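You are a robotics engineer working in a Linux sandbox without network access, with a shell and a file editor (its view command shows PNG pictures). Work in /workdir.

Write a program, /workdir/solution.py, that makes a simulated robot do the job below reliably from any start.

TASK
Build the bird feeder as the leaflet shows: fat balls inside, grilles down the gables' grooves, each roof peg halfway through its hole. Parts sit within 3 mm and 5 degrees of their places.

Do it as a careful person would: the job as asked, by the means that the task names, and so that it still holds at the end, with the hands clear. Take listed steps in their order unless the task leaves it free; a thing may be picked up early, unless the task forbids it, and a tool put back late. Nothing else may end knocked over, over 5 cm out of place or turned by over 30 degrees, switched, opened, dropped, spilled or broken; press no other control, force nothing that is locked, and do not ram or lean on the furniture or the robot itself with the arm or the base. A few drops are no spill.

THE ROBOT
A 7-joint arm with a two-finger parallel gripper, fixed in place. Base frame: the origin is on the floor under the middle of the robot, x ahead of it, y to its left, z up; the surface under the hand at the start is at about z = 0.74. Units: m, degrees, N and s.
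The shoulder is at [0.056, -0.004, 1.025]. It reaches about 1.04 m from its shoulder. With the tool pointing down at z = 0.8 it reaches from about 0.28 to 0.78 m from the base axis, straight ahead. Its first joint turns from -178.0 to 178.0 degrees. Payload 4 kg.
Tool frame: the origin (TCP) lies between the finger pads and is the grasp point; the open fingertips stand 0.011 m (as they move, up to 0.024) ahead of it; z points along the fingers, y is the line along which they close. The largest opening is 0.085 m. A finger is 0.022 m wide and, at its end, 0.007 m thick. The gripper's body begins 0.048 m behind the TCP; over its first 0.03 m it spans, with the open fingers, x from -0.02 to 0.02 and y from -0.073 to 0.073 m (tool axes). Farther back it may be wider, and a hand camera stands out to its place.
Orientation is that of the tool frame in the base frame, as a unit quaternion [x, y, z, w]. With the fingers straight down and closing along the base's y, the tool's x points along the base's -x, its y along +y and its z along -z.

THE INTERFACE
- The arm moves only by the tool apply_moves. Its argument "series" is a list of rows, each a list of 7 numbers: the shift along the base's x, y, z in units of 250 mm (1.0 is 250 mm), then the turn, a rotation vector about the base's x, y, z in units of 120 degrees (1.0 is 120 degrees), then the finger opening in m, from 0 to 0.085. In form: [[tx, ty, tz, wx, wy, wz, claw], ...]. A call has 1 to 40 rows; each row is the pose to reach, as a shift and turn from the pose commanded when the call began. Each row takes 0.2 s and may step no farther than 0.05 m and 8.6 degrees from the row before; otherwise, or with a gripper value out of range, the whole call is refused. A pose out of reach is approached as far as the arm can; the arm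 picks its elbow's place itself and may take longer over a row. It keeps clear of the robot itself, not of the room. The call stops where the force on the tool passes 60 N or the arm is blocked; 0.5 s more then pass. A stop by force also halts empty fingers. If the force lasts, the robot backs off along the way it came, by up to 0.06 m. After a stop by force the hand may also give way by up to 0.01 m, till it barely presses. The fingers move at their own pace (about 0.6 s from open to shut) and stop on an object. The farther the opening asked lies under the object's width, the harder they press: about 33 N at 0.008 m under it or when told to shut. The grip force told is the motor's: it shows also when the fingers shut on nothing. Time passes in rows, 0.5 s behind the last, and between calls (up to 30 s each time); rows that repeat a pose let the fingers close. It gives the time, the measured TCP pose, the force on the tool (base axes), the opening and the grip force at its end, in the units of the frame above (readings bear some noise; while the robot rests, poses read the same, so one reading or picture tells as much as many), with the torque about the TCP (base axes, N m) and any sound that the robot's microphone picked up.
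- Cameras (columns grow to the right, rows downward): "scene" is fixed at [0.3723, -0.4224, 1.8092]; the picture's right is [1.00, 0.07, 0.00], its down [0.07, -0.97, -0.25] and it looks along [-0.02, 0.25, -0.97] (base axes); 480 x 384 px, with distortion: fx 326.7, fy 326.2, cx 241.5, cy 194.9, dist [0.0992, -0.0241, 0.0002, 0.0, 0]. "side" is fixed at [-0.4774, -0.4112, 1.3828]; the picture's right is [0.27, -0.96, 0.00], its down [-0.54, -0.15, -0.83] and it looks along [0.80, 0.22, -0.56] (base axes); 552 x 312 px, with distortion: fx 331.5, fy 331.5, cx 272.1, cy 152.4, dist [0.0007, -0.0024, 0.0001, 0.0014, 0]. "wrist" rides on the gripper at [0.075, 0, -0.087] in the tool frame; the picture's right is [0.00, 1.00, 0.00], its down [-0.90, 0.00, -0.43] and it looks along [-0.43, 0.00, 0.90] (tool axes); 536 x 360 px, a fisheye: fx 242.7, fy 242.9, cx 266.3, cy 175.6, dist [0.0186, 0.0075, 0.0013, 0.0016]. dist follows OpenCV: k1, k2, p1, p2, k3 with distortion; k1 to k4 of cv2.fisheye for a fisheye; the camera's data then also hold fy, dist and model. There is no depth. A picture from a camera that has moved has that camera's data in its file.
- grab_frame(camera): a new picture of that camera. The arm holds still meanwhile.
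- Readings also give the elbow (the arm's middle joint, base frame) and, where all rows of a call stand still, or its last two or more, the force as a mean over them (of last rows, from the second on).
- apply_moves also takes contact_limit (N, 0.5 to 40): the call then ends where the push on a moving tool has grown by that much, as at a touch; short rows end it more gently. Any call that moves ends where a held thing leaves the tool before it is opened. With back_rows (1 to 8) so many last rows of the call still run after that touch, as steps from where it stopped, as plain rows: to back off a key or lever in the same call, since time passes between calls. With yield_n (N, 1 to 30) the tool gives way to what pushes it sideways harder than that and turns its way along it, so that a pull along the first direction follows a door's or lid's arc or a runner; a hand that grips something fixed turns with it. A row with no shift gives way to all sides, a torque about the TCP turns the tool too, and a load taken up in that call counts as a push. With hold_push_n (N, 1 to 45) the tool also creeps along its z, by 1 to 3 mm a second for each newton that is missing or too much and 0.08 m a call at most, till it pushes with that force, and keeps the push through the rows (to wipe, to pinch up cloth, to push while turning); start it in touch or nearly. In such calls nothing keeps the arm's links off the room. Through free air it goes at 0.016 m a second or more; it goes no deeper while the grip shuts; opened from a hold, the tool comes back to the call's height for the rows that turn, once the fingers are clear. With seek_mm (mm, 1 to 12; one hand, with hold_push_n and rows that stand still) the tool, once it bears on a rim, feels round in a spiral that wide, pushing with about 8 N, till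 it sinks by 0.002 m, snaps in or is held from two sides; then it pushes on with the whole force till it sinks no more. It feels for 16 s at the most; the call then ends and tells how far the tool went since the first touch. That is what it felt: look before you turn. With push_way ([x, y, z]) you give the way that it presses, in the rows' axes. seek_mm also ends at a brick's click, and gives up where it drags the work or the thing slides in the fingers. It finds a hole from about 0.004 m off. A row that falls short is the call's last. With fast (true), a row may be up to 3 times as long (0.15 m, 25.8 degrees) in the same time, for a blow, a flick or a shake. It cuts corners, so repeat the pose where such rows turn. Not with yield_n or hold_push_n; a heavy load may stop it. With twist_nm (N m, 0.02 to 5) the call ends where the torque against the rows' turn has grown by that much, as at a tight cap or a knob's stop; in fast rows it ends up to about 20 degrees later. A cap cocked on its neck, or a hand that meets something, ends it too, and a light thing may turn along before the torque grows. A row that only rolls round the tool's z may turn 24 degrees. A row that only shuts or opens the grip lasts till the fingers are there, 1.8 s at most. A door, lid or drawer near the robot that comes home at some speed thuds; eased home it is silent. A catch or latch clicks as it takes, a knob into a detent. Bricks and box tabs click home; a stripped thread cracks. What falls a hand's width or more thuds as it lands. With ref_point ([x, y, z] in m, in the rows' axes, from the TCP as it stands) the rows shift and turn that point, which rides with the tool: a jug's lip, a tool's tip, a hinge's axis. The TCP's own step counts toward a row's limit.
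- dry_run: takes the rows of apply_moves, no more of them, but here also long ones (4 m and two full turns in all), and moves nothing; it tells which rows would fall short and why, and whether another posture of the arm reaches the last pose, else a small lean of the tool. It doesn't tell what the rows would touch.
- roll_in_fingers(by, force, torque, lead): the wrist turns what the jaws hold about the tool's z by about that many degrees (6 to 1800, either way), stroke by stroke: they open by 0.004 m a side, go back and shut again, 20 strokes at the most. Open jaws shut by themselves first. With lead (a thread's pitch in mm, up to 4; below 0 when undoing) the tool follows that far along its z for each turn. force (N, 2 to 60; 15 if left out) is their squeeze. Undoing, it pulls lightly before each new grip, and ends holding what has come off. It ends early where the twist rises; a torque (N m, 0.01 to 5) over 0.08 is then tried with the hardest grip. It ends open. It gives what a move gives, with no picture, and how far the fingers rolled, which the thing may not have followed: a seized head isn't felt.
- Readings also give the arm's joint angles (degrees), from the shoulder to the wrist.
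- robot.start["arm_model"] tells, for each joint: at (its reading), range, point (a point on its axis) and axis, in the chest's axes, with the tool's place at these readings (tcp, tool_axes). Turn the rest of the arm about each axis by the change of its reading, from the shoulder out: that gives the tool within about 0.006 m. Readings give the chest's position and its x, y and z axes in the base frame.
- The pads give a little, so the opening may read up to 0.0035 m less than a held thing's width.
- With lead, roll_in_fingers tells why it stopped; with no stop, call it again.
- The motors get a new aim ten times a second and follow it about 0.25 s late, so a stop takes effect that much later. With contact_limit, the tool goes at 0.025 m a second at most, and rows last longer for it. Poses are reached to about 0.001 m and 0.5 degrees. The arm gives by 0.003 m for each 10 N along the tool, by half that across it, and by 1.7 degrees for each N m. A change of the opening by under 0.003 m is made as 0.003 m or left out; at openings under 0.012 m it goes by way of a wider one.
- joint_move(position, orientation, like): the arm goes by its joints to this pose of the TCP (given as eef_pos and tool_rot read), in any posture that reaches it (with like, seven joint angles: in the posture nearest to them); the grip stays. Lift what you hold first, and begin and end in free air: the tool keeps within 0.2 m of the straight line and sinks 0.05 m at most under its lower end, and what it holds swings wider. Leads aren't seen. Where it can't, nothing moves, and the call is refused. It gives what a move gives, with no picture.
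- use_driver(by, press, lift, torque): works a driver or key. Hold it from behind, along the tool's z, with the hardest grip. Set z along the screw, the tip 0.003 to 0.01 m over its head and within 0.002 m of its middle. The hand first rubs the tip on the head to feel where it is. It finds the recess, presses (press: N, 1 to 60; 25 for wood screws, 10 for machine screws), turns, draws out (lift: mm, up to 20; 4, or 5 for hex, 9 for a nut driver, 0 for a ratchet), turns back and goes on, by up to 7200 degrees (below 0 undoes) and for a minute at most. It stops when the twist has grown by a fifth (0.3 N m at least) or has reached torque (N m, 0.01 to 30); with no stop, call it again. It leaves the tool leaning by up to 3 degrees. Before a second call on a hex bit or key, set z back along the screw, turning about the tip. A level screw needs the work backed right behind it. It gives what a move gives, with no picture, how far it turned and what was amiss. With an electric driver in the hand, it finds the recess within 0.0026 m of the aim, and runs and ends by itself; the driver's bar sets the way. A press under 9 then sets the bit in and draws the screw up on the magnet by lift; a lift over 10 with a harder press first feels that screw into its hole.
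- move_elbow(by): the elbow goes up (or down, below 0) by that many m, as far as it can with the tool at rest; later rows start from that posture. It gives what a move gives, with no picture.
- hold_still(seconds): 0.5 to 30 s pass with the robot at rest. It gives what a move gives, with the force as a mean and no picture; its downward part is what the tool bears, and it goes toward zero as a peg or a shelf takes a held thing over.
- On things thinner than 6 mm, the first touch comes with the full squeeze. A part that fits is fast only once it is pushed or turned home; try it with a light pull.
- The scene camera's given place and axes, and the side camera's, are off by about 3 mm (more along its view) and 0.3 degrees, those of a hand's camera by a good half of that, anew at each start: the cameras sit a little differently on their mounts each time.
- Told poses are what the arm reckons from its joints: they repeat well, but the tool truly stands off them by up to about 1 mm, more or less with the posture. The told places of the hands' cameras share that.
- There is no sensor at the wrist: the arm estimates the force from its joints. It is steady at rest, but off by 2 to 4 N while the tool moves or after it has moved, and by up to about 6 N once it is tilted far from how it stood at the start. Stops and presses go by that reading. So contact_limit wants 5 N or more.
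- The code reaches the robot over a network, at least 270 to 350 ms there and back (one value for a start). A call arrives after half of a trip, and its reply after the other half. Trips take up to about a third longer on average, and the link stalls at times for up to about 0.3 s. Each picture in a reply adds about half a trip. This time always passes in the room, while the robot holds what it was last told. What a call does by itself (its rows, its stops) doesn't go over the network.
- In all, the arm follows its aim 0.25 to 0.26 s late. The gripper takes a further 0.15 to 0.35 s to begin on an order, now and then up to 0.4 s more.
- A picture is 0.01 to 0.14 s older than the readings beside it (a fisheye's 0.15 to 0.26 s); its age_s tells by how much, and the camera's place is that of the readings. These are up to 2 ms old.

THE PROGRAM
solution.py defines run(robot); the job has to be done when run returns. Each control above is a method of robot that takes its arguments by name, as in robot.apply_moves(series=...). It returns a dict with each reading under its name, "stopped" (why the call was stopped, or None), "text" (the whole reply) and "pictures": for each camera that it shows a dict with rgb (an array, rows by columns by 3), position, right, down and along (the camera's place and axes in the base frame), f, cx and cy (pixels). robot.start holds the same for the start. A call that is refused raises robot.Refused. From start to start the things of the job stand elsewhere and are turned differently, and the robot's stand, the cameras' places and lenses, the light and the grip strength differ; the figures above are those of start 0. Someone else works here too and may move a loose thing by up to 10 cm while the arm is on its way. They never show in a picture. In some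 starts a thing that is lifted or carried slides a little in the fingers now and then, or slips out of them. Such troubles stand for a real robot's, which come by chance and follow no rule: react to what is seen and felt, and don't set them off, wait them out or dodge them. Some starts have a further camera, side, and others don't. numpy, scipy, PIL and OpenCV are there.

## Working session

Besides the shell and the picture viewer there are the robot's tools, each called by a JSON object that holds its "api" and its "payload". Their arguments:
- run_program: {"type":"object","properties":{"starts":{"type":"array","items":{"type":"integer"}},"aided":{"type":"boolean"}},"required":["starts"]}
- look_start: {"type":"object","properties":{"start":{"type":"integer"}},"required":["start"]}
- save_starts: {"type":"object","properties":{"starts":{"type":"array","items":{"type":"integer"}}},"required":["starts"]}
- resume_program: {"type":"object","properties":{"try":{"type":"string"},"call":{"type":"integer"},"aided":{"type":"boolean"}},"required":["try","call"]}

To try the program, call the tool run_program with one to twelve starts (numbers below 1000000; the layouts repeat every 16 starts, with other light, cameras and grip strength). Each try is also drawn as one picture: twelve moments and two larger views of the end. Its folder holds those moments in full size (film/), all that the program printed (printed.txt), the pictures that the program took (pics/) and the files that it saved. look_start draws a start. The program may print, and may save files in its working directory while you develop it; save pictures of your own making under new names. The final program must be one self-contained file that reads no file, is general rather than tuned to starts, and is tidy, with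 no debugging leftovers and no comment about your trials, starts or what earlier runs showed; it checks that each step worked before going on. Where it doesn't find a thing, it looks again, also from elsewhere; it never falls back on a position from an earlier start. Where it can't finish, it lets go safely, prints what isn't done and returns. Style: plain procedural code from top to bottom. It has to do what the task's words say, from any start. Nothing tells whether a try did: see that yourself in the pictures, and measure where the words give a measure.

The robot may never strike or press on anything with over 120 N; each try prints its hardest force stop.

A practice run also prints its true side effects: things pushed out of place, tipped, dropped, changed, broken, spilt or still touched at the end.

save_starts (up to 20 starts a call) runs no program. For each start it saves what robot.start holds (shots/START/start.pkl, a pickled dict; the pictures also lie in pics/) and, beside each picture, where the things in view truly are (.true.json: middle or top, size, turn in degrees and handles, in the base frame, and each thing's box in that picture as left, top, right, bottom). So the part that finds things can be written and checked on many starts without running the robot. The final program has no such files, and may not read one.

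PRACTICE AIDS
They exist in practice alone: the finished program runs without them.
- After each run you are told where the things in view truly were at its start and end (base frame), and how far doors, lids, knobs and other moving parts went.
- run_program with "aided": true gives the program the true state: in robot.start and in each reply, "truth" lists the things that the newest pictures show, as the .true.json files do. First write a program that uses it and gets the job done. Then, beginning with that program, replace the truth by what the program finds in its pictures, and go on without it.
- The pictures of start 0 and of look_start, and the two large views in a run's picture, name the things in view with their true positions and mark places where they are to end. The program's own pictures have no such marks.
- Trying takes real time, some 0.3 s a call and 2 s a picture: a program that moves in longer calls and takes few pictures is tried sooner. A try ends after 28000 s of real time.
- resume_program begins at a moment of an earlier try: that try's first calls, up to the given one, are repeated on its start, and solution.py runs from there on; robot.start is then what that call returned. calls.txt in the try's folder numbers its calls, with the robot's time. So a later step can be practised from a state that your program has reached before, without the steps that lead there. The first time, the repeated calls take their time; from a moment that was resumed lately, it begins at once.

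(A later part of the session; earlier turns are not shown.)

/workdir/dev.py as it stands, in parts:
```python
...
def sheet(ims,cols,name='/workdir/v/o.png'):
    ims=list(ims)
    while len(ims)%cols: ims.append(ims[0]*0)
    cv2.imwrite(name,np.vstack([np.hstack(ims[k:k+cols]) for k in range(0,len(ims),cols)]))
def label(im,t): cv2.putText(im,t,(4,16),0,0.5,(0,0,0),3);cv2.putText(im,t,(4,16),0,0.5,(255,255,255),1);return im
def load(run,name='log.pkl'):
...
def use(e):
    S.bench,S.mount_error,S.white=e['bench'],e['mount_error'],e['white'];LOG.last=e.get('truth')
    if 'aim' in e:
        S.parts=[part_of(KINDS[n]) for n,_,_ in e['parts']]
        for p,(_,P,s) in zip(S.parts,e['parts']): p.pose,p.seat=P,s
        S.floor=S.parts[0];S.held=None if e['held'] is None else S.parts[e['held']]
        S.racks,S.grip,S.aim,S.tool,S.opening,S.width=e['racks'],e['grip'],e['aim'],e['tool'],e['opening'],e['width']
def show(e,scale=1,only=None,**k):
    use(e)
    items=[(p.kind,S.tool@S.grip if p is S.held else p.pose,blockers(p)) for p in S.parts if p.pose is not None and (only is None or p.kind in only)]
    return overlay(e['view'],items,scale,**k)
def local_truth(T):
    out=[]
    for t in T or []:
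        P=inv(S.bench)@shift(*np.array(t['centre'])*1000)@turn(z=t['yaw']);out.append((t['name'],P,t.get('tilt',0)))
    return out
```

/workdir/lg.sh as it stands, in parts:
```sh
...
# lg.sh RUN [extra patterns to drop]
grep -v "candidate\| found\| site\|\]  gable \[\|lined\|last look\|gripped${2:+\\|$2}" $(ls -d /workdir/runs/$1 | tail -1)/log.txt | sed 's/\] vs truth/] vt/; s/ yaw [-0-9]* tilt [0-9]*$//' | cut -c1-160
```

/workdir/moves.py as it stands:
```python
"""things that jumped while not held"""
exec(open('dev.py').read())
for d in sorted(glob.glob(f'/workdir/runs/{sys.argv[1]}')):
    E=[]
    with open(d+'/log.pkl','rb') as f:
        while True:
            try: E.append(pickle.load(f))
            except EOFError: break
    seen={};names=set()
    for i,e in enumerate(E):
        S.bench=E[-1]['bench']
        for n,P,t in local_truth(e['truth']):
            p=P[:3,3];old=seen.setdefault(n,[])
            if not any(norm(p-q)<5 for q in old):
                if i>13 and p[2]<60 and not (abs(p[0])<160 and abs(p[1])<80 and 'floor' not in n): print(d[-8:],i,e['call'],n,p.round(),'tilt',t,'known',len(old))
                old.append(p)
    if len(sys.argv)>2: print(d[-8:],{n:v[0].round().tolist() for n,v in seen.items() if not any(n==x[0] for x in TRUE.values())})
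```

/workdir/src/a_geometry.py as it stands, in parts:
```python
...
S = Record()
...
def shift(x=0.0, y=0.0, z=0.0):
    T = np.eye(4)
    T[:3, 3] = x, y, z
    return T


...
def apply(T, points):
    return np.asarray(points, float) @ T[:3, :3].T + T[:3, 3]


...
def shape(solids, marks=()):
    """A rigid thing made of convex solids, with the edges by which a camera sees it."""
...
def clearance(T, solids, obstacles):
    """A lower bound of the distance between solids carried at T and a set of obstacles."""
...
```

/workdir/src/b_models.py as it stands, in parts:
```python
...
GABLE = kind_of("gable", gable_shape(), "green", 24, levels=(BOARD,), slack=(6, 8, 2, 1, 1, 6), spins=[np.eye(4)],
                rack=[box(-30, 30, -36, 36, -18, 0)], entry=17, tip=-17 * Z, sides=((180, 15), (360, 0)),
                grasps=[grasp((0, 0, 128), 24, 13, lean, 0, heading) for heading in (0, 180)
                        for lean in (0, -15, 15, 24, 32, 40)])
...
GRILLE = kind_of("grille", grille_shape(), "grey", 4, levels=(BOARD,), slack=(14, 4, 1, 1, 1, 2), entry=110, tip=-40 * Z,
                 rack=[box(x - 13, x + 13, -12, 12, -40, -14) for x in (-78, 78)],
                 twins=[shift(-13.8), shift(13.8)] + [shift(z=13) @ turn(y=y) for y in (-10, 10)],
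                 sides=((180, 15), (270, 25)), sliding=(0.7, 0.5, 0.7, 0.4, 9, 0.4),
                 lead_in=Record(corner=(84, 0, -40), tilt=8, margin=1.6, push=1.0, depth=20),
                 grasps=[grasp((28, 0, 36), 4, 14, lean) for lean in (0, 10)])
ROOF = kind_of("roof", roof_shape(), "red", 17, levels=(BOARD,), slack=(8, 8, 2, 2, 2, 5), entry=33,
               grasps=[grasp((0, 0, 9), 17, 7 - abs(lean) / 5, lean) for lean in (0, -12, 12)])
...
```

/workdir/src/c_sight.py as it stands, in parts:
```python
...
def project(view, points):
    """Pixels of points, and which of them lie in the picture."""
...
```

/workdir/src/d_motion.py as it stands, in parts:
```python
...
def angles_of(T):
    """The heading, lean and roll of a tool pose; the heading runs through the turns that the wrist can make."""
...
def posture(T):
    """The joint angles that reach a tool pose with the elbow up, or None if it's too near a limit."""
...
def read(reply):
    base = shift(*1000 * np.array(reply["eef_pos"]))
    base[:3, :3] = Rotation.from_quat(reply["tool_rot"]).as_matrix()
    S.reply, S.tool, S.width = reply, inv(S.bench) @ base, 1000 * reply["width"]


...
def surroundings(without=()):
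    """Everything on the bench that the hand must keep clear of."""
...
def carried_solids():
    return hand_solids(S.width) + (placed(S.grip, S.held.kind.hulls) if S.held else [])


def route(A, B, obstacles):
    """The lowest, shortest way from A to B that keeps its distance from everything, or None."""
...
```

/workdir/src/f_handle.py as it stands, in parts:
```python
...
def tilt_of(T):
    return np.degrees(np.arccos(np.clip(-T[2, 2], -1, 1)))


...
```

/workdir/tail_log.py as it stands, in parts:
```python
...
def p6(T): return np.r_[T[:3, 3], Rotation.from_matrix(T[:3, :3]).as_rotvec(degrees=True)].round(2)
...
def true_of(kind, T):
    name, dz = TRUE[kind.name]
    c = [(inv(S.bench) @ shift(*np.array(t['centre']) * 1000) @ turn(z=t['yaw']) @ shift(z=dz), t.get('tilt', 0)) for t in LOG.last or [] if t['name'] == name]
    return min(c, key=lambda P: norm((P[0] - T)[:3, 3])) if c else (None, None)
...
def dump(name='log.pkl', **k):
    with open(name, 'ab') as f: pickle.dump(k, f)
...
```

```bash
cd /workdir; cat > x5.py <<'E'
exec(open('dev.py').read())
E=load('017_start214'); ims=[]
for k in (105,106,107,109,110,116):
    e=E[k-1]; ims.append(label(show(e,1.2,only=[ROOF,GABLE],crop=(640,400),at=(0,0,120)),f"{k}"))
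    print(k,[(n,P[:3,3].round(1),t) for n,P,t in local_truth(e['truth']) if 'gable' in n or 'grille' in n or 'red f' in n])
sheet(ims,2)
E
python x5.py
```

```text
105 [('green gable', array([87.9, 45.2, 76. ]), 44), ('wire grille', array([ 0.3, 43.7, 30. ]), 44), ('green gable', array([-88.1,  42.8,  76. ]), 44), ('wire grille', array([  1.8, -42.6,  30. ]), 44), ('red feeder roof', array([ -1.1,  -0.2, 165. ]), 1)]
106 [('green gable', array([87.9, 45.2, 76. ]), 46), ('wire grille', array([-0.4, 43. , 30. ]), 46), ('green gable', array([-88.1,  44.2,  76. ]), 46), ('wire grille', array([  1.1, -43.3,  30. ]), 43), ('red feeder roof', array([ -1.8,  -0.9, 146. ]), 0)]
107 [('green gable', array([87.9, 46.6, 75. ]), 49), ('wire grille', array([ 1. , 40.1, 28. ]), 48), ('green gable', array([-88.1,  45.6,  75. ]), 49), ('wire grille', array([  1.1, -43.3,  31. ]), 41), ('red feeder roof', array([ -0.4,   1.9, 137. ]), 6)]
109 [('green gable', array([87.9, 46.6, 75. ]), 50), ('wire grille', array([ 0.3, 39.4, 28. ]), 49), ('green gable', array([-88.1,  45.6,  75. ]), 50), ('wire grille', array([  1.8, -44. ,  31. ]), 41), ('red feeder roof', array([ -0.4,   0.5, 133. ]), 9)]
110 [('green gable', array([87.2, 43.1, 76. ]), 47), ('wire grille', array([ 0.3, 38. , 29. ]), 46), ('green gable', array([-89.5,  40. ,  76. ]), 46), ('wire grille', array([  1.8, -44. ,  32. ]), 40), ('red feeder roof', array([ -1.1,  -4.4, 143. ]), 3)]
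116 [('green gable', array([85.8, 43.1, 75. ]), 48), ('wire grille', array([-0.4, 35.9, 29. ]), 47), ('green gable', array([-90.9,  38.6,  76. ]), 46), ('wire grille', array([  1.1, -44.7,  32. ]), 39), ('red feeder roof', array([ -3.9,  -4.4, 142. ]), 4)]
```

View /workdir/v/o.png

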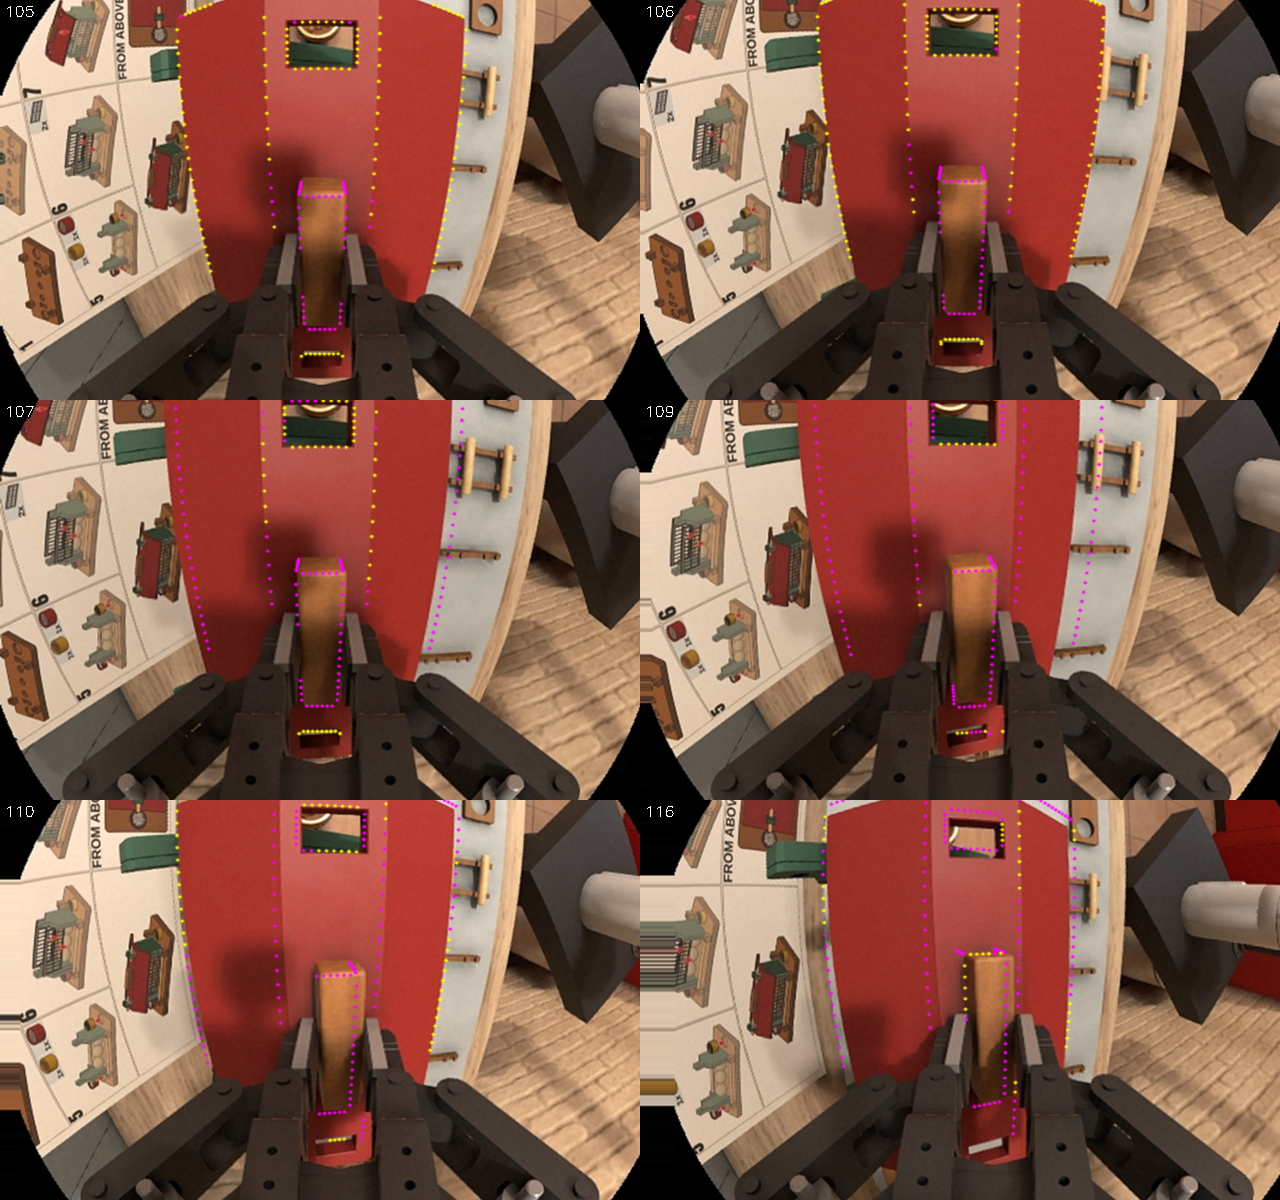

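```bash
cd /workdir; cat > x5.py <<'E'
exec(open('dev.py').read())
for r in ('214','210','219','223','215'):
    E=load('017_start'+r); last=None
    for k,e in enumerate(E):
        use(e)
        g=[(P[:3,3].round(0),t) for n,P,t in local_truth(e['truth']) if 'gable' in n and abs(P[0,3])<150]
        if any(t>8 for _,t in g):
            print(r,'pic',k+1,'call',e['call'],g)
            for j in (k-2,k-1,k):
                use(E[j]); print('   ',j+1,E[j]['call'],S.tool[:3,3].round(),angles_of(S.tool).round(),S.held and S.held.kind.name,[(P[:3,3].round(0),t) for n,P,t in local_truth(E[j]['truth']) if 'gable' in n])
            break
E
python x5.py
```

```text
214 pic 105 call 387 [(array([88., 45., 76.]), 44), (array([-88.,  43.,  76.]), 44)]
    103 378 [279. -11. 157.] [180.  15.   0.] None [(array([87., -0., 62.]), 0), (array([-89.,  -1.,  62.]), 0)]
    104 380 [274. -11.  85.] [271.  -0.   0.] None [(array([87., -0., 62.]), 0), (array([-89.,  -1.,  62.]), 0)]
    105 387 [ -1.  -1. 202.] [180.  -0.  -0.] roof [(array([88., 45., 76.]), 44), (array([-88.,  43.,  76.]), 44)]
210 pic 111 call 379 [(array([86., 44., 75.]), 47), (array([-89.,  43.,  76.]), 47)]
    109 370 [303.   1. 156.] [180.  15.  -0.] None [(array([86., -3., 62.]), 0), (array([-90.,  -4.,  62.]), 0)]
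    110 372 [298.   2.  85.] [258.   0.  -0.] None [(array([86., -3., 62.]), 0), (array([-90.,  -4.,  62.]), 0)]
    111 379 [ -1.  -3. 200.] [180.  -0.  -0.] roof [(array([86., 44., 75.]), 47), (array([-89.,  43.,  76.]), 47)]
219 pic 105 call 406 [(array([88., 47., 77.]), 42), (array([-87.,  45.,  76.]), 43)]
    103 388 [281.  -8. 156.] [180.  15.  -0.] None [(array([88.,  2., 62.]), 0), (array([-88.,   2.,  62.]), 0)]
    104 390 [274.  -7.  84.] [270.  -0.  -0.] None [(array([88.,  2., 62.]), 0), (array([-88.,   2.,  62.]), 0)]
    105 406 [286. -24. 152.] [300.   5.  -0.] None [(array([88., 47., 77.]), 42), (array([-87.,  45.,  76.]), 43)]
223 pic 113 call 423 [(array([89., 46., 76.]), 44), (array([-88.,  44.,  76.]), 43)]
    111 414 [281. -10. 156.] [180.  15.  -0.] None [(array([89.,  1., 62.]), 0), (array([-87.,  -1.,  62.]), 0)]
    112 416 [275. -10.  84.] [270.  -0.  -0.] None [(array([89.,  1., 62.]), 0), (array([-87.,  -1.,  62.]), 0)]
    113 423 [  1.  -1. 201.] [180.   0.  -0.] roof [(array([89., 46., 76.]), 44), (array([-88.,  44.,  76.]), 43)]
215 pic 121 call 791 [(array([87.,  7., 67.]), 7), (array([-91.,  11.,  69.]), 9)]
    119 702 [-56. -34. 201.] [360.   2.   0.] grille [(array([87., -3., 62.]), 0), (array([-89.,  -3.,  62.]), 0)]
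    120 736 [-71. -34. 201.] [359.   9.   1.] grille [(array([87., -3., 62.]), 0), (array([-89.,  -3.,  62.]), 0)]
    121 791 [ -3. -11. 168.] [270.  25.  -1.] None [(array([87.,  7., 67.]), 7), (array([-91.,  11.,  69.]), 9)]
```

```bash
cd /workdir; cat > x5.py <<'E'
exec(open('dev.py').read())
E=load('017_start214'); use(E[104]); B=S.aim; use(E[103])
roof=[p for p in S.parts if p.kind is ROOF][0]
S.held=roof; S.grip=E[104]['grip']; S.width=18
A=shift(z=35)@S.aim@shift(z=45)
ob=surroundings()
path=route(A,B,ob)
print(p6(A))
for T in path: print(T[:3,3].round(),angles_of(T).round(),round(clearance(T,carried_solids(),ob),1), apply(T@S.grip,ROOF.shape.points)[:,2].min().round(), np.round(posture(T)))
E
python x5.py; sed -n '380,388p' runs/017_start214/calls.txt
```

```text
[ 274.31  -11.13   74.88 -127.27 -127.29    0.  ]
[274. -47.  75.] [270.  -0.  -0.] 34.5 11.0 [-71.  31.   0. 104.  -0.  45.  26.]
[274. -82.  75.] [270.  -0.  -0.] 34.5 11.0 [-73.  28.   0. 110.  -0.  42.  28.]
[ 274. -118.   75.] [270.  -0.  -0.] 34.5 11.0 [-76.  25.   0. 116.  -0.  39.  31.]
[ 274. -153.   75.] [270.  -0.  -0.] 34.5 11.0 [-79.  23.   0. 121.  -0.  36.  34.]
[ 274. -171.   75.] [270.  -0.  -0.] 34.5 11.0 [-80.  21.   0. 124.  -0.  35.  35.]
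[ 258. -171.   82.] [265.  -0.  -0.] 36.7 18.0 [-78.  19.   0. 125.  -0.  36.  28.]
[ 226. -169.   97.] [254.  -0.  -0.] 36.1 33.0 [-73.  16.   0. 126.  -0.  38.  12.]
[ 193. -168.  112.] [244.  -0.  -0.] 46.9 48.0 [-67.  13.   0. 127.  -0.  41.  -4.]
[ 161. -167.  127.] [233.  -0.  -0.] 38.9 62.0 [-61.  10.   0. 127.  -0.  44. -21.]
[ 129. -166.  142.] [222.  -0.  -0.] 39.4 77.0 [-55.   7.   0. 126.   0.  47. -38.]
[  96. -165.  156.] [212.  -0.  -0.] 29.7 92.0 [-48.   5.   0. 125.   0.  50. -55.]
[  64. -164.  171.] [201.  -0.  -0.] 27.5 107.0 [-41.   4.   0. 123.   0.  53. -73.]
[  32. -162.  186.] [191.  -0.  -0.] 42.3 122.0 [-35.   3.   0. 120.   0.  56. -90.]
[  -1. -161.  201.] [180.  -0.  -0.] 61.3 136.0 [ -29.    3.    0.  117.    0.   60. -106.]
[  -1. -126.  201.] [180.  -0.  -0.] 40.6 136.0 [ -30.    8.    0.  112.    0.   60. -105.]
[  -1. -108.  201.] [180.  -0.  -0.] 22.9 136.0 [ -31.   10.    0.  109.    0.   61. -104.]
[ -1. -90. 201.] [180.  -0.  -0.] 5.1 136.0 [ -32.   12.    0.  107.    0.   61. -103.]
[ -1. -72. 201.] [180.  -0.  -0.] -5.0 136.0 [ -32.   14.    0.  104.    0.   62. -103.]
[ -1. -54. 201.] [180.  -0.  -0.] -5.0 136.0 [ -33.   16.    0.  101.    0.   63. -102.]
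[ -1. -37. 201.] [180.  -0.  -0.] -5.0 136.0 [ -33.   18.    0.   98.    0.   64. -102.]
[ -1. -19. 201.] [180.  -0.  -0.] -5.0 136.0 [ -34.   21.    0.   94.    0.   65. -101.]
[ -1.  -1. 201.] [180.  -0.  -0.] -5.0 136.0 [ -34.   23.    0.   91.    0.   66. -101.]
[ -1.  -1. 201.] [180.  -0.  -0.] -5.0 136.0 [ -34.   23.    0.   91.    0.   66. -101.]
380 779.7 s grab_frame
381 782.7 s apply_moves
382 784.1 s apply_moves
383 785.4 s apply_moves
384 787.4 s apply_moves
385 792.4 s apply_moves
386 795.5 s apply_moves
387 795.8 s grab_frame
388 797.9 s apply_moves
```

```bash
cd /workdir; for r in 208 212; do echo == $r; sed -n '/===== grille \[/,$p' runs/017_start$r/log.txt | grep -v "candidate\|  gable\| site" | sed 's/\] vs truth/] vt/' | cut -c1-150 | head -24; done
```

```text
== 208
[345/94] ===== grille [0. 31. 40.] call 345 real 911 cpu 81 clock 637.6
[350/96]  loose [-274.31 -36.4 16.38 0.33 -0.12 0.07] 0.68 plain 0.68
[350/96] located grille [-274.29 -36.54 16.33 0.01 -0.  -0.] 0.68 0.66 vs truth [-0.8 0.2 0.3] yaw -0 tilt 0
[350/96] plan 3.6 [360.  0.  0.01] 20
[353/97] last look [0.77 -0.68 -0.05 0.08 0.05 -0.08] 0.68 vs truth [-0. -0.4 0.3] yaw -0 tilt 0
[356/97] gripped 4.2 19.0 [0.24 -0.19 0.47 -0.16 0.03 0.1]
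[359/98] grip [-0.65 -0.22 -0.07 0.09 -0.13 0.04] 0.43 [-10.35 0.14 -7.87 -0.21 -14.27 -0.12] 0.6 vs truth [0.5 -0.1 0.2] yaw 180 tilt 0
[361/99] grip [-0.09 -0.11 -0.03 -0.03 0.03 0.16] 0.64 [1.7 -0.45 -14.47 -0.61 8.26 0.43] 0.69 vs truth [11.8 0.4 4.5] yaw 180 tilt 14
[366/99]  lined [-0.03 0.11 123.25] [0.05 0.23 -0.26]
[369/100] grip [0. -0.09 -0.04 -0.02 0.12 0.09] 0.67 [2.96 0.16 3.23 -0.69 5.23 0.12] 0.72 vs truth [12.5 0.5 4.7] yaw 180 tilt 15
[370/100] put 0 73.37 [2.87 1.86 73.17] [0.4 0.41 -0.54] [1.4, 0.0, 0.8] False False
[375/100]  lined [0.81 -0.29 123.13] [0.77 0.52 0.13]
[377/100] put 1 89.85 [0.58 -0.54 89.68] [0.46 0.35 -0.48] [0.6, 0.2, 0.1] True False
[380/100]  lined [0.5 0.11 123.87] [0.18 0.01 -0.1]
[383/101] grip [-0.32 -0.21 -0.18 -0.01 0.1 0.07] 0.51 [-11.35 -0.6 -19.43 -0.01 6.24 0.31] 0.71 vs truth [22. 0.1 7.2] yaw -180 tilt 29
[383/101] put 2 90.35 [-0.66 -0.41 90.25] [-0.04 0.2 -0.05] [0.5, -0.6, 1.0] False True
[386/102] grip [-0.3 -0.26 0.07 0.15 0.55 0.09] 0.65 [-0.42 -2.07 0.34 1.8 0.75 0.9] 0.72 vs truth [35.4 -0. 26.7] yaw 180 tilt 23
[391/102]  lined [0.87 -0.55 123.73] [0.08 0.22 -0.11]
[392/102] put 3 112.05 [0.58 0.86 119.03] [0.09 -7.78 -0.13] [0.5, -0.7, 0.9] True False
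[395/102]  lined [0.57 -0.25 123.03] [0.08 0.22 -0.11]
[396/102] put 4 112.05 [0.68 1.58 118.8] [0.42 -7.55 -0.3] [0.8, -0.8, 2.1] True False
[399/103] grip [-0.48 -0.17 -0.58 0. -0.22 0.17] 0.64 [-0.58 -0.91 -0.49 0.17 -0.07 0.64] 0.66 vs truth [35.9 -0.3 28.1] yaw 180 tilt 23
[401/103]  lined [0.47 0.11 123.84] [0.19 -0.05 -0.2]
[402/103] put 5 112.02 [0.39 1.16 119.24] [0.21 -8.05 -0.22] [1.1, -1.5, 1.2] True False
== 212
[301/87] ===== grille [0. 31. 40.] call 301 real 860 cpu 78 clock 627.8
[305/89]  loose [-274.09 -37.17 15.37 0.42 0.18 -0.28] 0.7 plain 0.7
[305/89] located grille [-274.06 -37.33 15.47 0.02 0.  -0.26] 0.7 0.75 vs truth [-0.2 0.8 -0.5] yaw -0 tilt 0
[305/89] plan 3.6 [359.74 -0.  0.02] 20
[308/90] last look [0.67 -0.14 0.22 0.02 -0.02 0.06] 0.78 vs truth [0.4 0.7 -0.3] yaw -0 tilt 0
[311/90] gripped 4.1 36.2 [0.07 0.38 0.04 0.04 -0.02 -0.09]
[314/91] grip [0.12 -0.21 0.23 0.02 -0.18 0.28] 0.45 [-14.37 0.37 -13.29 -0.5 10.12 -0.02] 0.65 vs truth [0.8 0.8 -1.] yaw 180 tilt 0
[316/92] grip [-0.13 -0.06 0.3 -0.11 0.36 0.06] 0.65 [-0.32 -0.75 0.79 -0.1 1.25 0.56] 0.67 vs truth [13. 0.3 14.9] yaw 180 tilt 10
[321/92]  lined [0.41 -0.13 123.96] [-0.02 -0.21 0.]
[324/93] grip [0.38 -0.08 0.45 -0.05 0.6 -0.05] 0.6 [-5.55 -0.23 12.62 -0.37 10.04 0.13] 0.66 vs truth [12.5 1.6 15.5] yaw -180 tilt 11
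[325/93] put 0 41.16 [9.41 -0.08 41.49] [-0.16 -0.4 -0.09] [-3.4, -2.7, 0.6] False False
[331/93]  lined [1.21 -0.44 122.93] [0.08 -0.16 0.01]
[334/94] grip [0.2 -0.29 0.63 0.03 1.15 0.09] 0.62 [8.23 -0.47 9.99 -0.01 14.22 0.15] 0.69 vs truth [12. 0.6 15.2] yaw 180 tilt 11
[335/94] put 1 37.92 [9.36 -0.61 38.48] [-0.18 -0.67 -0.1] [-3.7, -2.8, -1.0] False False
[341/94]  lined [1.35 -0.38 122.63] [-0.05 -0.09 -0.01]
[344/95] grip [0.28 -0.3 0.61 0.01 0.84 0.07] 0.6 [7.41 -0.44 9.85 -0.08 13.74 0.12] 0.67 vs truth [11.7 0.9 14.7] yaw 180 tilt 12
[345/95] put 2 32.23 [7.45 -0.01 32.55] [-0.22 -0.38 -0.25] [-8.2, -6.6, 4.9] False False
[350/95]  lined [1.04 0.22 122.63] [0.02 0.34 -0.02]
[353/96] grip [0.19 0.04 0.35 0.01 0.96 -0.16] 0.6 [2.29 -0.35 -7.69 0.36 15.57 -0.09] 0.66 vs truth [12.2 1.5 15.6] yaw -180 tilt 11
[354/96] put 3 40.08 [7.23 -0.17 40.38] [-0.09 -0.36 -0.11] [-3.1, -1.4, 0.0] False False
[360/96]  lined [0.9 -0.1 123.3] [0.11 0.15 0.]
[363/97] grip [0.53 -0.28 0.59 0.01 0.63 0.05] 0.6 [3.73 -0.49 5.03 0.24 6.88 0.15] 0.65 vs truth [11.8 0.6 14.6] yaw 180 tilt 11
[364/97] put 4 54.85 [6.42 0.13 55.02] [-0.22 -0.2 -0.] [-3.1, -1.8, 2.1] False False
[367/98] grip [-0.18 -0.15 0.34 -0.18 0.47 0.13] 0.7 [-0.74 -0.71 1.93 -0.37 3.35 0.56] 0.73 vs truth [13. 1.3 15.2] yaw 180 tilt 11
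```

```bash
cd /workdir; cat > x5.py <<'E'
exec(open('dev.py').read())
ims=[]
for r,ks in (('208',(98,99)),('212',(91,92)),('216',None),('218',None)):
    E=load('017_start'+r)
    if ks is None: ks=[k+1 for k,e in enumerate(E) if e['held'] is not None and e['parts'][e['held']][0]=='grille'][:2]
    for k in ks:
        e=E[k-1]; use(e); v=e['view']
        im=np.clip(v.lens['rgb'][...,::-1]*float(150/S.white.mean()),0,255).astype(np.uint8)
        ims.append(label(cv2.resize(im[20:260,240:293],None,fx=3,fy=3,interpolation=cv2.INTER_CUBIC),f"{r} {k}"))
sheet(ims,8)
E
python x5.py
```

```text
(no output)
```

View /workdir/v/o.png

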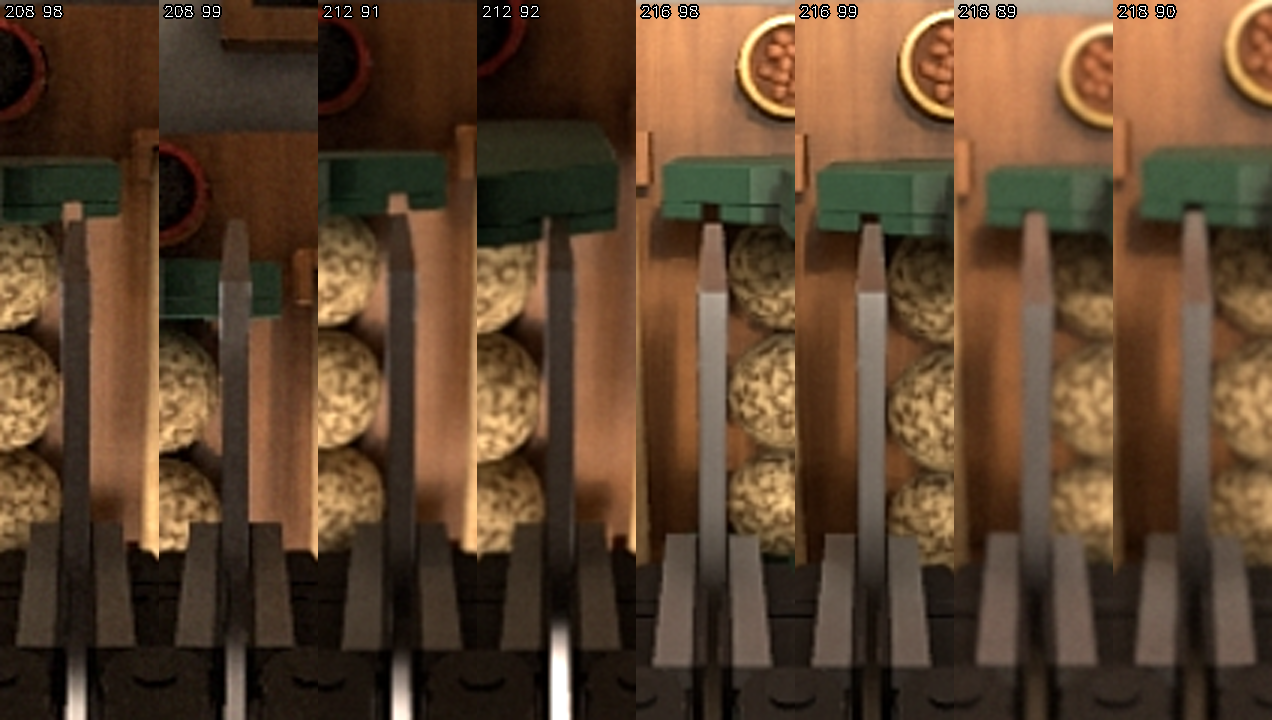

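```bash
cd /workdir; cat slides.py; python slides.py '017*' 2>&1 | cut -c1-170 | head -60; python moves.py '017*' | cut -c1-170 | head -30
```

```text
"""truth-based slides: the held part's true middle in the tool frame, per picture"""
exec(open('dev.py').read())
for d in sorted(glob.glob(f'/workdir/runs/{sys.argv[1]}')):
    E=[]
    with open(d+'/log.pkl','rb') as f:
        while True:
            try: E.append(pickle.load(f))
            except EOFError: break
    prev=None
    for i,e in enumerate(E):
        if e['held'] is None: prev=None; continue
        use(e);k=S.held.kind;P,t=true_of(k,S.tool@S.grip)
        if P is None: continue
        name,dz=TRUE[k.name];mid=P[:3,3]-dz*Z
        rel=apply(inv(S.tool),mid);est=apply(S.grip,-dz*Z)
        ref=est if prev is None else prev
        if norm(rel-ref)>3.5: print(d[-8:],i,e['call'],k.name,'first' if prev is None else 'later',(rel-ref).round(1),'tilt',t)
        prev=rel
start208 100 383 grille later [8.5 0.2 4.2] tilt 29
start208 110 587 grille first [-15.3  -0.1 -15.9] tilt 13
start208 113 607 grille later [4.1 0.6 6.2] tilt 8
start208 116 628 grille later [5.2 0.2 3.9] tilt 23
start208 129 862 grille later [10.6 -0.4  4.2] tilt 28
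start210 110 379 roof first [1.  0.7 3.6] tilt 2
start212 16 40 gable first [-1.2 -0.1 18.8] tilt 1
start212 24 72 gable first [0.2 0.5 4.1] tilt 0
start214 108 408 roof later [-0.  -3.2  2. ] tilt 9
start215 95 479 grille later [7.4 0.4 2.6] tilt 24
start216 105 445 grille first [ 0.1 -0.6  3.7] tilt 4
start217 101 372 grille later [-10.9   0.1 -19.6] tilt 38
start217 104 390 grille later [ 1.4 -0.2  3.9] tilt 47
start217 110 455 grille later [ 2.  -0.3  4.9] tilt 43
start218 88 333 grille first [ 1.2 -0.5  3.3] tilt 4
start208 107 577 wire grille [-300.  -39.   33.] tilt 13 known 8
start208 123 830 wire grille [-260.  -37.   16.] tilt 0 known 17
start210 46 152 green butter pot [ 544. -195.  -22.] tilt 0 known 0
start210 118 487 wire grille [ -3. -82.   8.] tilt 39 known 16
start210 118 487 long perch [  2. -97.   6.] tilt 26 known 11
start210 119 496 wire grille [ -2. -94.   0.] tilt 56 known 17
start210 119 496 long perch [   0. -108.    5.] tilt 25 known 12
start210 144 636 wire grille [ -2. -98.   6.] tilt 45 known 19
start210 144 636 long perch [   9. -125.  -11.] tilt 67 known 13
start211 46 166 green butter pot [ 547. -196.  -22.] tilt 0 known 0
start211 154 1322 red feeder roof [281.  -9.   4.] tilt 0 known 3
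start212 107 508 feeder floor [-6. -4.  0.] tilt 0 known 1
start213 38 122 wooden egg rest [457. -76. -27.] tilt 0 known 0
start213 72 250 sunflower seed cup [ -80. -197.   31.] tilt 3 known 1
start213 73 258 sunflower seed cup [ -81. -198.   -9.] tilt 0 known 2
start214 46 155 green butter pot [ 544. -195.  -22.] tilt 0 known 0
start215 46 157 green butter pot [ 544. -197.  -22.] tilt 0 known 0
start215 96 509 wire grille [-303.  -40.   16.] tilt 0 known 7
start215 123 814 wire grille [-34. -99.  11.] tilt 74 known 21
start215 123 814 feeder floor [25.  7.  0.] tilt 0 known 1
start216 77 328 sunflower seed cup [ -81. -195.   32.] tilt 2 known 1
start216 78 336 sunflower seed cup [ -81. -195.   -9.] tilt 0 known 2
start217 45 148 green butter pot [ 545. -194.  -22.] tilt 0 known 0
start217 72 238 sunflower seed cup [ -82. -194.   32.] tilt 3 known 1
start217 73 246 sunflower seed cup [ -85. -193.   -9.] tilt 0 known 2
start218 45 167 green butter pot [ 545. -192.  -22.] tilt 0 known 0
start218 123 492 short roof peg [204.  23. -19.] tilt 104 known 9
start218 134 538 short roof peg [234. -22. -19.] tilt 24 known 10
start218 139 549 wooden egg rest [454. -73. -27.] tilt 0 known 0
start219 46 168 green butter pot [ 546. -191.  -22.] tilt 0 known 0
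```

```bash
cd /workdir; f(){ grep -v "candidate\|\]  gable\| site\|lined\|loose" | sed 's/\] vs truth/] vt/' | cut -c1-150; }; echo 212; sed -n '/===== gable \[-88/,$p' runs/017_start212/log.txt | f | head -14; echo 214;  sed -n '/===== gable \[-88/,$p' runs/017_start214/log.txt | f | head -12; echo 217; sed -n '/===== grille \[/,$p' runs/017_start217/log.txt | f | head -14; echo 215; sed -n '/===== grille \[/,$p' runs/017_start215/log.txt | f | head -12
```

```text
212
[27/13] ===== gable [-88. 0. 0.] call 27 real 297 cpu 53 clock 54.4
[32/15] located gable [-229.77 57.43 -6.23 0.  0.  -0.03] 0.68 0.65 vs truth [0.2 0.9 0.3] yaw -180 tilt 0
[32/15] grooves 39.12
[32/15] plan 14.1 [359.97 -15.  0.] 40
[34/16] last look [0.19 0.13 -0.28 -0.01 0.04 0.06] 0.63 vs truth [0.3 1. -0.] yaw -180 tilt 0
[37/16] gripped 24.0 33.0 [-0.45 -0.19 -0.05 -0.01 -0.01 0.11]
[40/17] grip [1.59 0.55 0.07 -0.11 0.66 -0.13] 0.09 [-2.48 0.06 18.57 -0.05 -1.15 0.06] 0.44 vs truth [2.6 1.3 18.2] yaw -180 tilt 1
[42/18] grip [0.12 0. 0.04 -0.02 0.04 -0.11] 0.43 [0.1 0.09 0.13 -0.11 0.06 0.01] 0.44 vs truth [0.9 0.7 -1.7] yaw 180 tilt 0
[46/19] grip [-0.03 -0.06 0.12 -0.03 0.02 -0.08] 0.48 [0.01 -0.2 0.32 0.14 0.08 -0.4] 0.48 vs truth [0.9 0.4 -0.9] yaw 180 tilt 0
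[48/19] put 0 -0.25 [0.05 0.15 -0.26] [-0. -0.04 0.11] [-1.9, 1.6, 5.5] False False
[52/19] TROUBLE the arm fell short
[58/21] located gable [-88.08 -2.16 -0.89 0.11 -0.03 -0.09] 0.63 0.73 vs truth [0.5 0.8 -0.4] yaw 180 tilt 0
[58/21] grooves 37.13
[58/21] FITTED gable 0.6 0.1 TRUE [-88.5 -2.9 -0.5] yaw 180 tilt 0 floor [-0.9 -3. 0.]
214
[27/13] ===== gable [-88. 0. 0.] call 27 real 326 cpu 55 clock 57.1
[32/15] located gable [-230.56 58.23 -6.32 -0.  -0. 179.86] 0.55 0.48 vs truth [0.4 0.1 0.2] yaw -0 tilt 0
[32/15] grooves -39.82
[32/15] plan 3.6 [359.86 0.  0.] 40
[34/16] last look [0.37 -0.01 0.03 -0.03 0.03 0.06] 0.78 vs truth [0.8 0.1 0.2] yaw 180 tilt 0
[37/16] gripped 24.0 26.5 [0.09 0.1 -0.15 -0.02 0.03 0.04]
[40/17] grip [0.07 -0.03 0.17 -0.01 0.11 -0.03] 0.6 [0.05 0.12 0.15 -0.16 0.09 -0.01] 0.6 vs truth [0.5 -0.5 0.1] yaw 180 tilt 0
[42/18] grip [0.26 -0.07 0.32 0.02 0.22 -0.03] 0.51 [0.29 -0.12 0.47 0.06 0.3 -0.01] 0.51 vs truth [0.1 -0.8 -1.] yaw 180 tilt 0
[46/19] grip [0.38 -0.07 0.21 0.02 0.27 -0.02] 0.54 [0.41 0.02 0.37 -0.1 0.35 -0.15] 0.55 vs truth [0.9 -0.1 -0.7] yaw 180 tilt 1
[48/19] put 0 0.04 [-0.13 0.04 0.04] [-0.04 0.05 -0.09] [0.4, -1.2, 6.0] False False
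[55/20] TROUBLE the arm fell short
[61/22] located gable [-88.17 -1.93 -0.48 0.03 -0.08 0.12] 0.63 0.48 vs truth [0.6 -0.2 0.] yaw -180 tilt 0
217
[305/89] ===== grille [0. 31. 40.] call 305 real 899 cpu 80 clock 646.5
[309/91] located grille [-274.33 -33.8 14.83 0.01 0.01 0.07] 0.55 0.58 vs truth [-0.6 -0.2 -1.2] yaw 0 tilt 0
[309/91] plan 3.6 [180.07 0.01 -0.01] 20
[311/92] last look [0.01 0.12 -0.04 0.08 0.03 -0.08] 0.59 vs truth [-0.6 -0.1 -1.2] yaw 0 tilt 0
[314/92] gripped 4.0 21.7 [-0.17 0.63 0.24 -0.07 0.03 0.]
[318/93] grip [-0.93 0.02 -0.15 0.03 -0.35 0.07] 0.24 [-5.18 0.05 5.34 0.07 8.48 0.13] 0.3 vs truth [0.7 0.2 -1.5] yaw -0 tilt 0
[318/93] TROUBLE the grille isn't in the fingers as it was
[330/95] located grille [-275.12 -33.79 15.3  0.02 0.01 0.03] 0.57 0.57 vs truth [-0.4 -0.2 -0.7] yaw 0 tilt 0
[330/95] plan 3.6 [180.03 0.01 -0.02] 20
[332/96] last look [0.04 -0.2 -0.02 0.06 0.03 -0.07] 0.6 vs truth [-0.4 -0.4 -0.7] yaw -0 tilt 0
[335/96] gripped 4.0 21.9 [-0.62 0.8 -0.07 0. 0.12 -0.03]
[339/97] grip [-1.1 0.03 -0.15 0.04 -0.42 0.06] 0.33 [-5.33 0.05 5.28 0.05 8.38 0.11] 0.38 vs truth [0.3 0. -0.8] yaw -0 tilt 0
[341/98] grip [-1.07 -0.06 -0.13 0.09 -0.39 0.06] 0.35 [-2.16 -0.13 0.52 0.11 1.6 0.18] 0.37 vs truth [0. 0.5 -0.6] yaw -0 tilt 0
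[349/99] grip [-1.51 -0.1 -0.41 0.17 -0.88 0.05] 0.33 [-1.97 -0.3 -1.99 0.24 -2.98 0.18] 0.41 vs truth [0.3 -0. -0.5] yaw 0 tilt 0
215
[303/85] ===== grille [0. 31. 40.] call 303 real 865 cpu 77 clock 629.2
[307/87] located grille [-275.32 -38.14 15.62 0.02 0.  -0.01] 0.68 0.73 vs truth [-0.4 1.3 -0.4] yaw -0 tilt 0
[307/87] plan 3.7 [359.99 -0.  0.02] 20
[310/88] last look [0.7 -0.31 0.21 0.02 -0.02 -0.06] 0.72 vs truth [0.3 1. -0.2] yaw -0 tilt 0
[313/88] gripped 4.0 18.0 [-0.06 0.44 -0.72 -0.22 -0.04 -0.15]
[316/89] grip [-0.95 -0.13 -0.2 0.02 -0.46 0.16] 0.38 [-18.63 -0.66 -4.75 0.55 -5.53 0.26] 0.77 vs truth [0.4 0.4 0.7] yaw 180 tilt 0
[318/90] grip [0.05 -0.08 0.58 -0.09 0.96 -0.15] 0.79 [-0.12 -0.06 0.67 -0.08 1.25 -0.09] 0.78 vs truth [18.2 0.6 2.4] yaw 180 tilt 5
[324/90] put 0 102.48 [-0.21 0.01 109.25] [0.27 -7.93 -0.28] [-0.1, 1.3, 1.3] True False
[331/90] put 1 102.08 [0.59 0.36 109.01] [0.09 -8.1 0.09] [-1.2, 0.6, 2.0] True False
[338/90] put 2 102.28 [0.74 0.97 108.95] [0.33 -7.83 0.09] [0.6, 1.4, 2.9] True False
[345/90] put 3 101.38 [0.9 -0.4 108.21] [0.12 -8. -0.12] [0.9, 0.7, 2.2] True False
[350/90] put 4 100.18 [0.88 0.76 106.9] [0.17 -7.89 -0.16] [1.2, -1.1, 1.3] True False
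```

```bash
cd /workdir; cat > t_grille.py <<'E'
exec(open('dev.py').read())
out=[]
for d in sorted(glob.glob('runs/01[5-9]_start*')):
    if not os.path.exists(d+'/log.pkl'): continue
    with open(d+'/log.pkl','rb') as f:
        while True:
            try: e=pickle.load(f)
            except EOFError: break
            if e.get('held') is not None and e['parts'][e['held']][0]=='grille' and e.get('truth'): e['run']=d[5:]; out.append(e)
pickle.dump(out,open('grille_set.pkl','wb')); print(len(out))
G0=inv(GRILLE.grasps[0].tool)
for e in out:
    use(e); P,t=true_of(GRILLE,S.tool@S.grip)
    rel=apply(inv(S.tool),P[:3,3]); 
    e['rel']=rel
    if norm(rel-G0[:3,3])>2.5: print(e['run'][-3:],e['call'],(rel-G0[:3,3]).round(0),t,round(tilt_of(S.tool)),end=' | ')
print(G0.round(1))
E
python t_grille.py | cut -c1-3500
```

```text
205
209 376 [-2. -1. -8.] 10 0 | 209 378 [-1. -0. -8.] 9 0 | 209 386 [-1.  0. -8.] 10 0 | 218 421 [ 1.  0. -4.] 0 0 | 218 423 [ 1. -0. -4.] 0 0 | 218 428 [ 1. -0. -4.] 0 0 | 219 348 [ 0.  0. -3.] 0 0 | 219 350 [ 0.  0. -3.] 1 1 | 219 364 [ 1.  0. -3.] 0 1 | 223 322 [ 0. -0.  8.] 0 0 | 223 324 [0. 0. 8.] 0 0 | 223 328 [-0.  1.  8.] 1 1 | 223 340 [0. 0. 7.] 0 1 | 223 352 [-0.  1.  7.] 0 1 | 223 367 [-1.  0.  7.] 1 1 | 223 373 [-1.  0.  7.] 0 1 | 223 377 [-1.  0.  6.] 1 2 | 223 397 [-2.  0.  6.] 1 2 | 223 410 [-1.  1.  6.] 1 1 | 223 418 [-1.  1.  7.] 0 2 | 223 425 [-1.  1.  7.] 0 2 | 223 433 [-1. -0.  7.] 1 2 | 223 449 [-2.  0.  6.] 1 1 | 223 462 [-0.  0.  9.] 2 2 | 223 471 [-5.  1.  2.] 8 1 | 223 474 [-5.  0.  3.] 1 8 | 223 481 [-4. -0.  2.] 1 8 | 223 513 [1. 1. 8.] 12 9 | 223 518 [ 2. -1.  7.] 21 17 | 223 524 [ 5.  0. 10.] 27 17 | 223 527 [5. 1. 9.] 33 24 | 223 535 [5. 1. 9.] 33 23 | 223 541 [ 7. -0. 10.] 36 23 | 223 549 [11.  0. 12.] 42 24 | 223 553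 [18. -0. 11.] 52 23 | 223 561 [18. -0. 11.] 52 23 | 223 570 [20.  0. 12.] 57 23 | 223 580 [23.  0. 12.] 61 24 | 223 644 [-13.   0.  -7.] 169 0 | 223 646 [-13.  -0.  -6.] 169 1 | 223 650 [-14.   1.  -8.] 175 7 | 223 661 [-17.  -0. -48.] 133 8 | 208 383 [9. 0. 4.] 29 14 | 208 386 [ 9. -0.  3.] 23 8 | 208 399 [10.  0.  4.] 23 8 | 208 430 [10.  1.  4.] 25 8 | 208 460 [10. -0.  4.] 27 10 | 208 496 [11. -0.  5.] 45 26 | 208 525 [12. -0.  5.] 46 26 | 208 587 [-15.  -0. -16.] 13 0 | 208 589 [-16.   1. -15.] 1 11 | 208 597 [-14.  -0. -16.] 2 12 | 208 607 [-10.   0.  -9.] 8 10 | 208 610 [-10.   0. -10.] 14 15 | 208 618 [-10.   0.  -9.] 13 15 | 208 628 [-5.  0. -5.] 23 15 | 208 631 [-5. -0. -6.] 14 6 | 208 640 [-4.  0. -5.] 14 6 | 208 674 [-5. -0. -5.] 14 7 | 208 709 [-4. -0. -5.] 14 6 | 208 741 [-4. -0. -5.] 15 7 | 208 773 [-4.  0. -5.] 15 6 | 208 862 [11. -0.  4.] 28 12 | 208 865 [10. -0.  4.] 32 15 | 208 873 [10.  0.  3.] 31 15 | 208 876 [10. -0.  3.] 28 11 | 208 884 [10.  0.  4.] 30 13 | 208 912 [11.  0.  3.] 30 13 | 208 944 [11. -0.  4.] 32 14 | 208 981 [11.  1.  4.] 33 14 | 208 1011 [12.  0.  4.] 36 16 | 211 343 [3. 0. 3.] 15 10 | 211 346 [ 3. -0.  2.] 0 4 | 211 353 [2. 0. 2.] 1 4 | 215 383 [ 1. -0.  2.] 10 7 | 215 414 [ 2. -0.  3.] 10 6 | 215 448 [ 2. -1.  3.] 12 7 | 215 475 [ 3. -0.  3.] 13 7 | 215 479 [10.  0.  5.] 24 7 | 215 702 [ 5. -0.  3.] 6 2 | 215 736 [5. 0. 2.] 1 9 | 216 445 [ 0. -1.  4.] 4 0 | 216 447 [0. 0. 4.] 1 3 | 216 455 [ 0. -0.  4.] 2 2 | 217 372 [-12.  -0. -21.] 38 9 | 217 375 [-11.   0. -21.] 54 25 | 217 383 [-12.   0. -21.] 53 24 | 217 390 [-11.  -0. -18.] 47 24 | 217 394 [-11.   0. -17.] 47 25 | 217 400 [-10.   1. -17.] 47 25 | 217 403 [-11.   0. -17.] 52 30 | 217 427 [-10.  -0. -17.] 51 28 | 217 448 [-11.   0. -18.] 50 28 | 217 455 [ -9.   0. -13.] 43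 29 | 217 465 [ -8.   1. -10.] 39 29 | 217 469 [ -8.   0. -11.] 40 30 | 217 505 [ -7.   1. -10.] 54 44 | 217 533 [-7.  1. -9.] 54 44 | 218 333 [ 1. -1.  3.] 4 0 | 218 335 [ 2. -0.  3.] 2 2 | 218 342 [ 1. -0.  4.] 1 2 | 223 400 [ 2.  0. -1.] 0 0 | [[  1.   -0.   -0.  -28. ]
 [ -0.   -1.   -0.    0. ]
 [ -0.    0.   -1.   46.4]
 [  0.    0.    0.    1. ]]
```

```bash
cd /workdir; cat > x5.py <<'E'
exec(open('dev.py').read())
ims=[]
for r,ks in (('217',(93,97,98,99)),('215',(89,90)),('216',(106,107)),('218',(89,90)),('213',None),('219',None),('210',None)):
    E=load('017_start'+r)
    if ks is None: ks=[k+1 for k,e in enumerate(E) if e['held'] is not None and e['parts'][e['held']][0]=='grille'][:2]
    for k in ks:
        e=E[k-1]; use(e); v=e['view']
        im=np.clip(v.lens['rgb'][...,::-1]*float(150/S.white.mean()),0,255).astype(np.uint8)
        c=int(project(v,apply(S.tool@S.grip,[[0,0,40]]))[0][0,0]) if 0 else 267
        ims.append(label(cv2.resize(im[55:155,c-20:c+20],None,fx=4,fy=4,interpolation=cv2.INTER_CUBIC),f"{r} {k}"))
sheet(ims,8)
E
python x5.py
```

```text
(no output)
```

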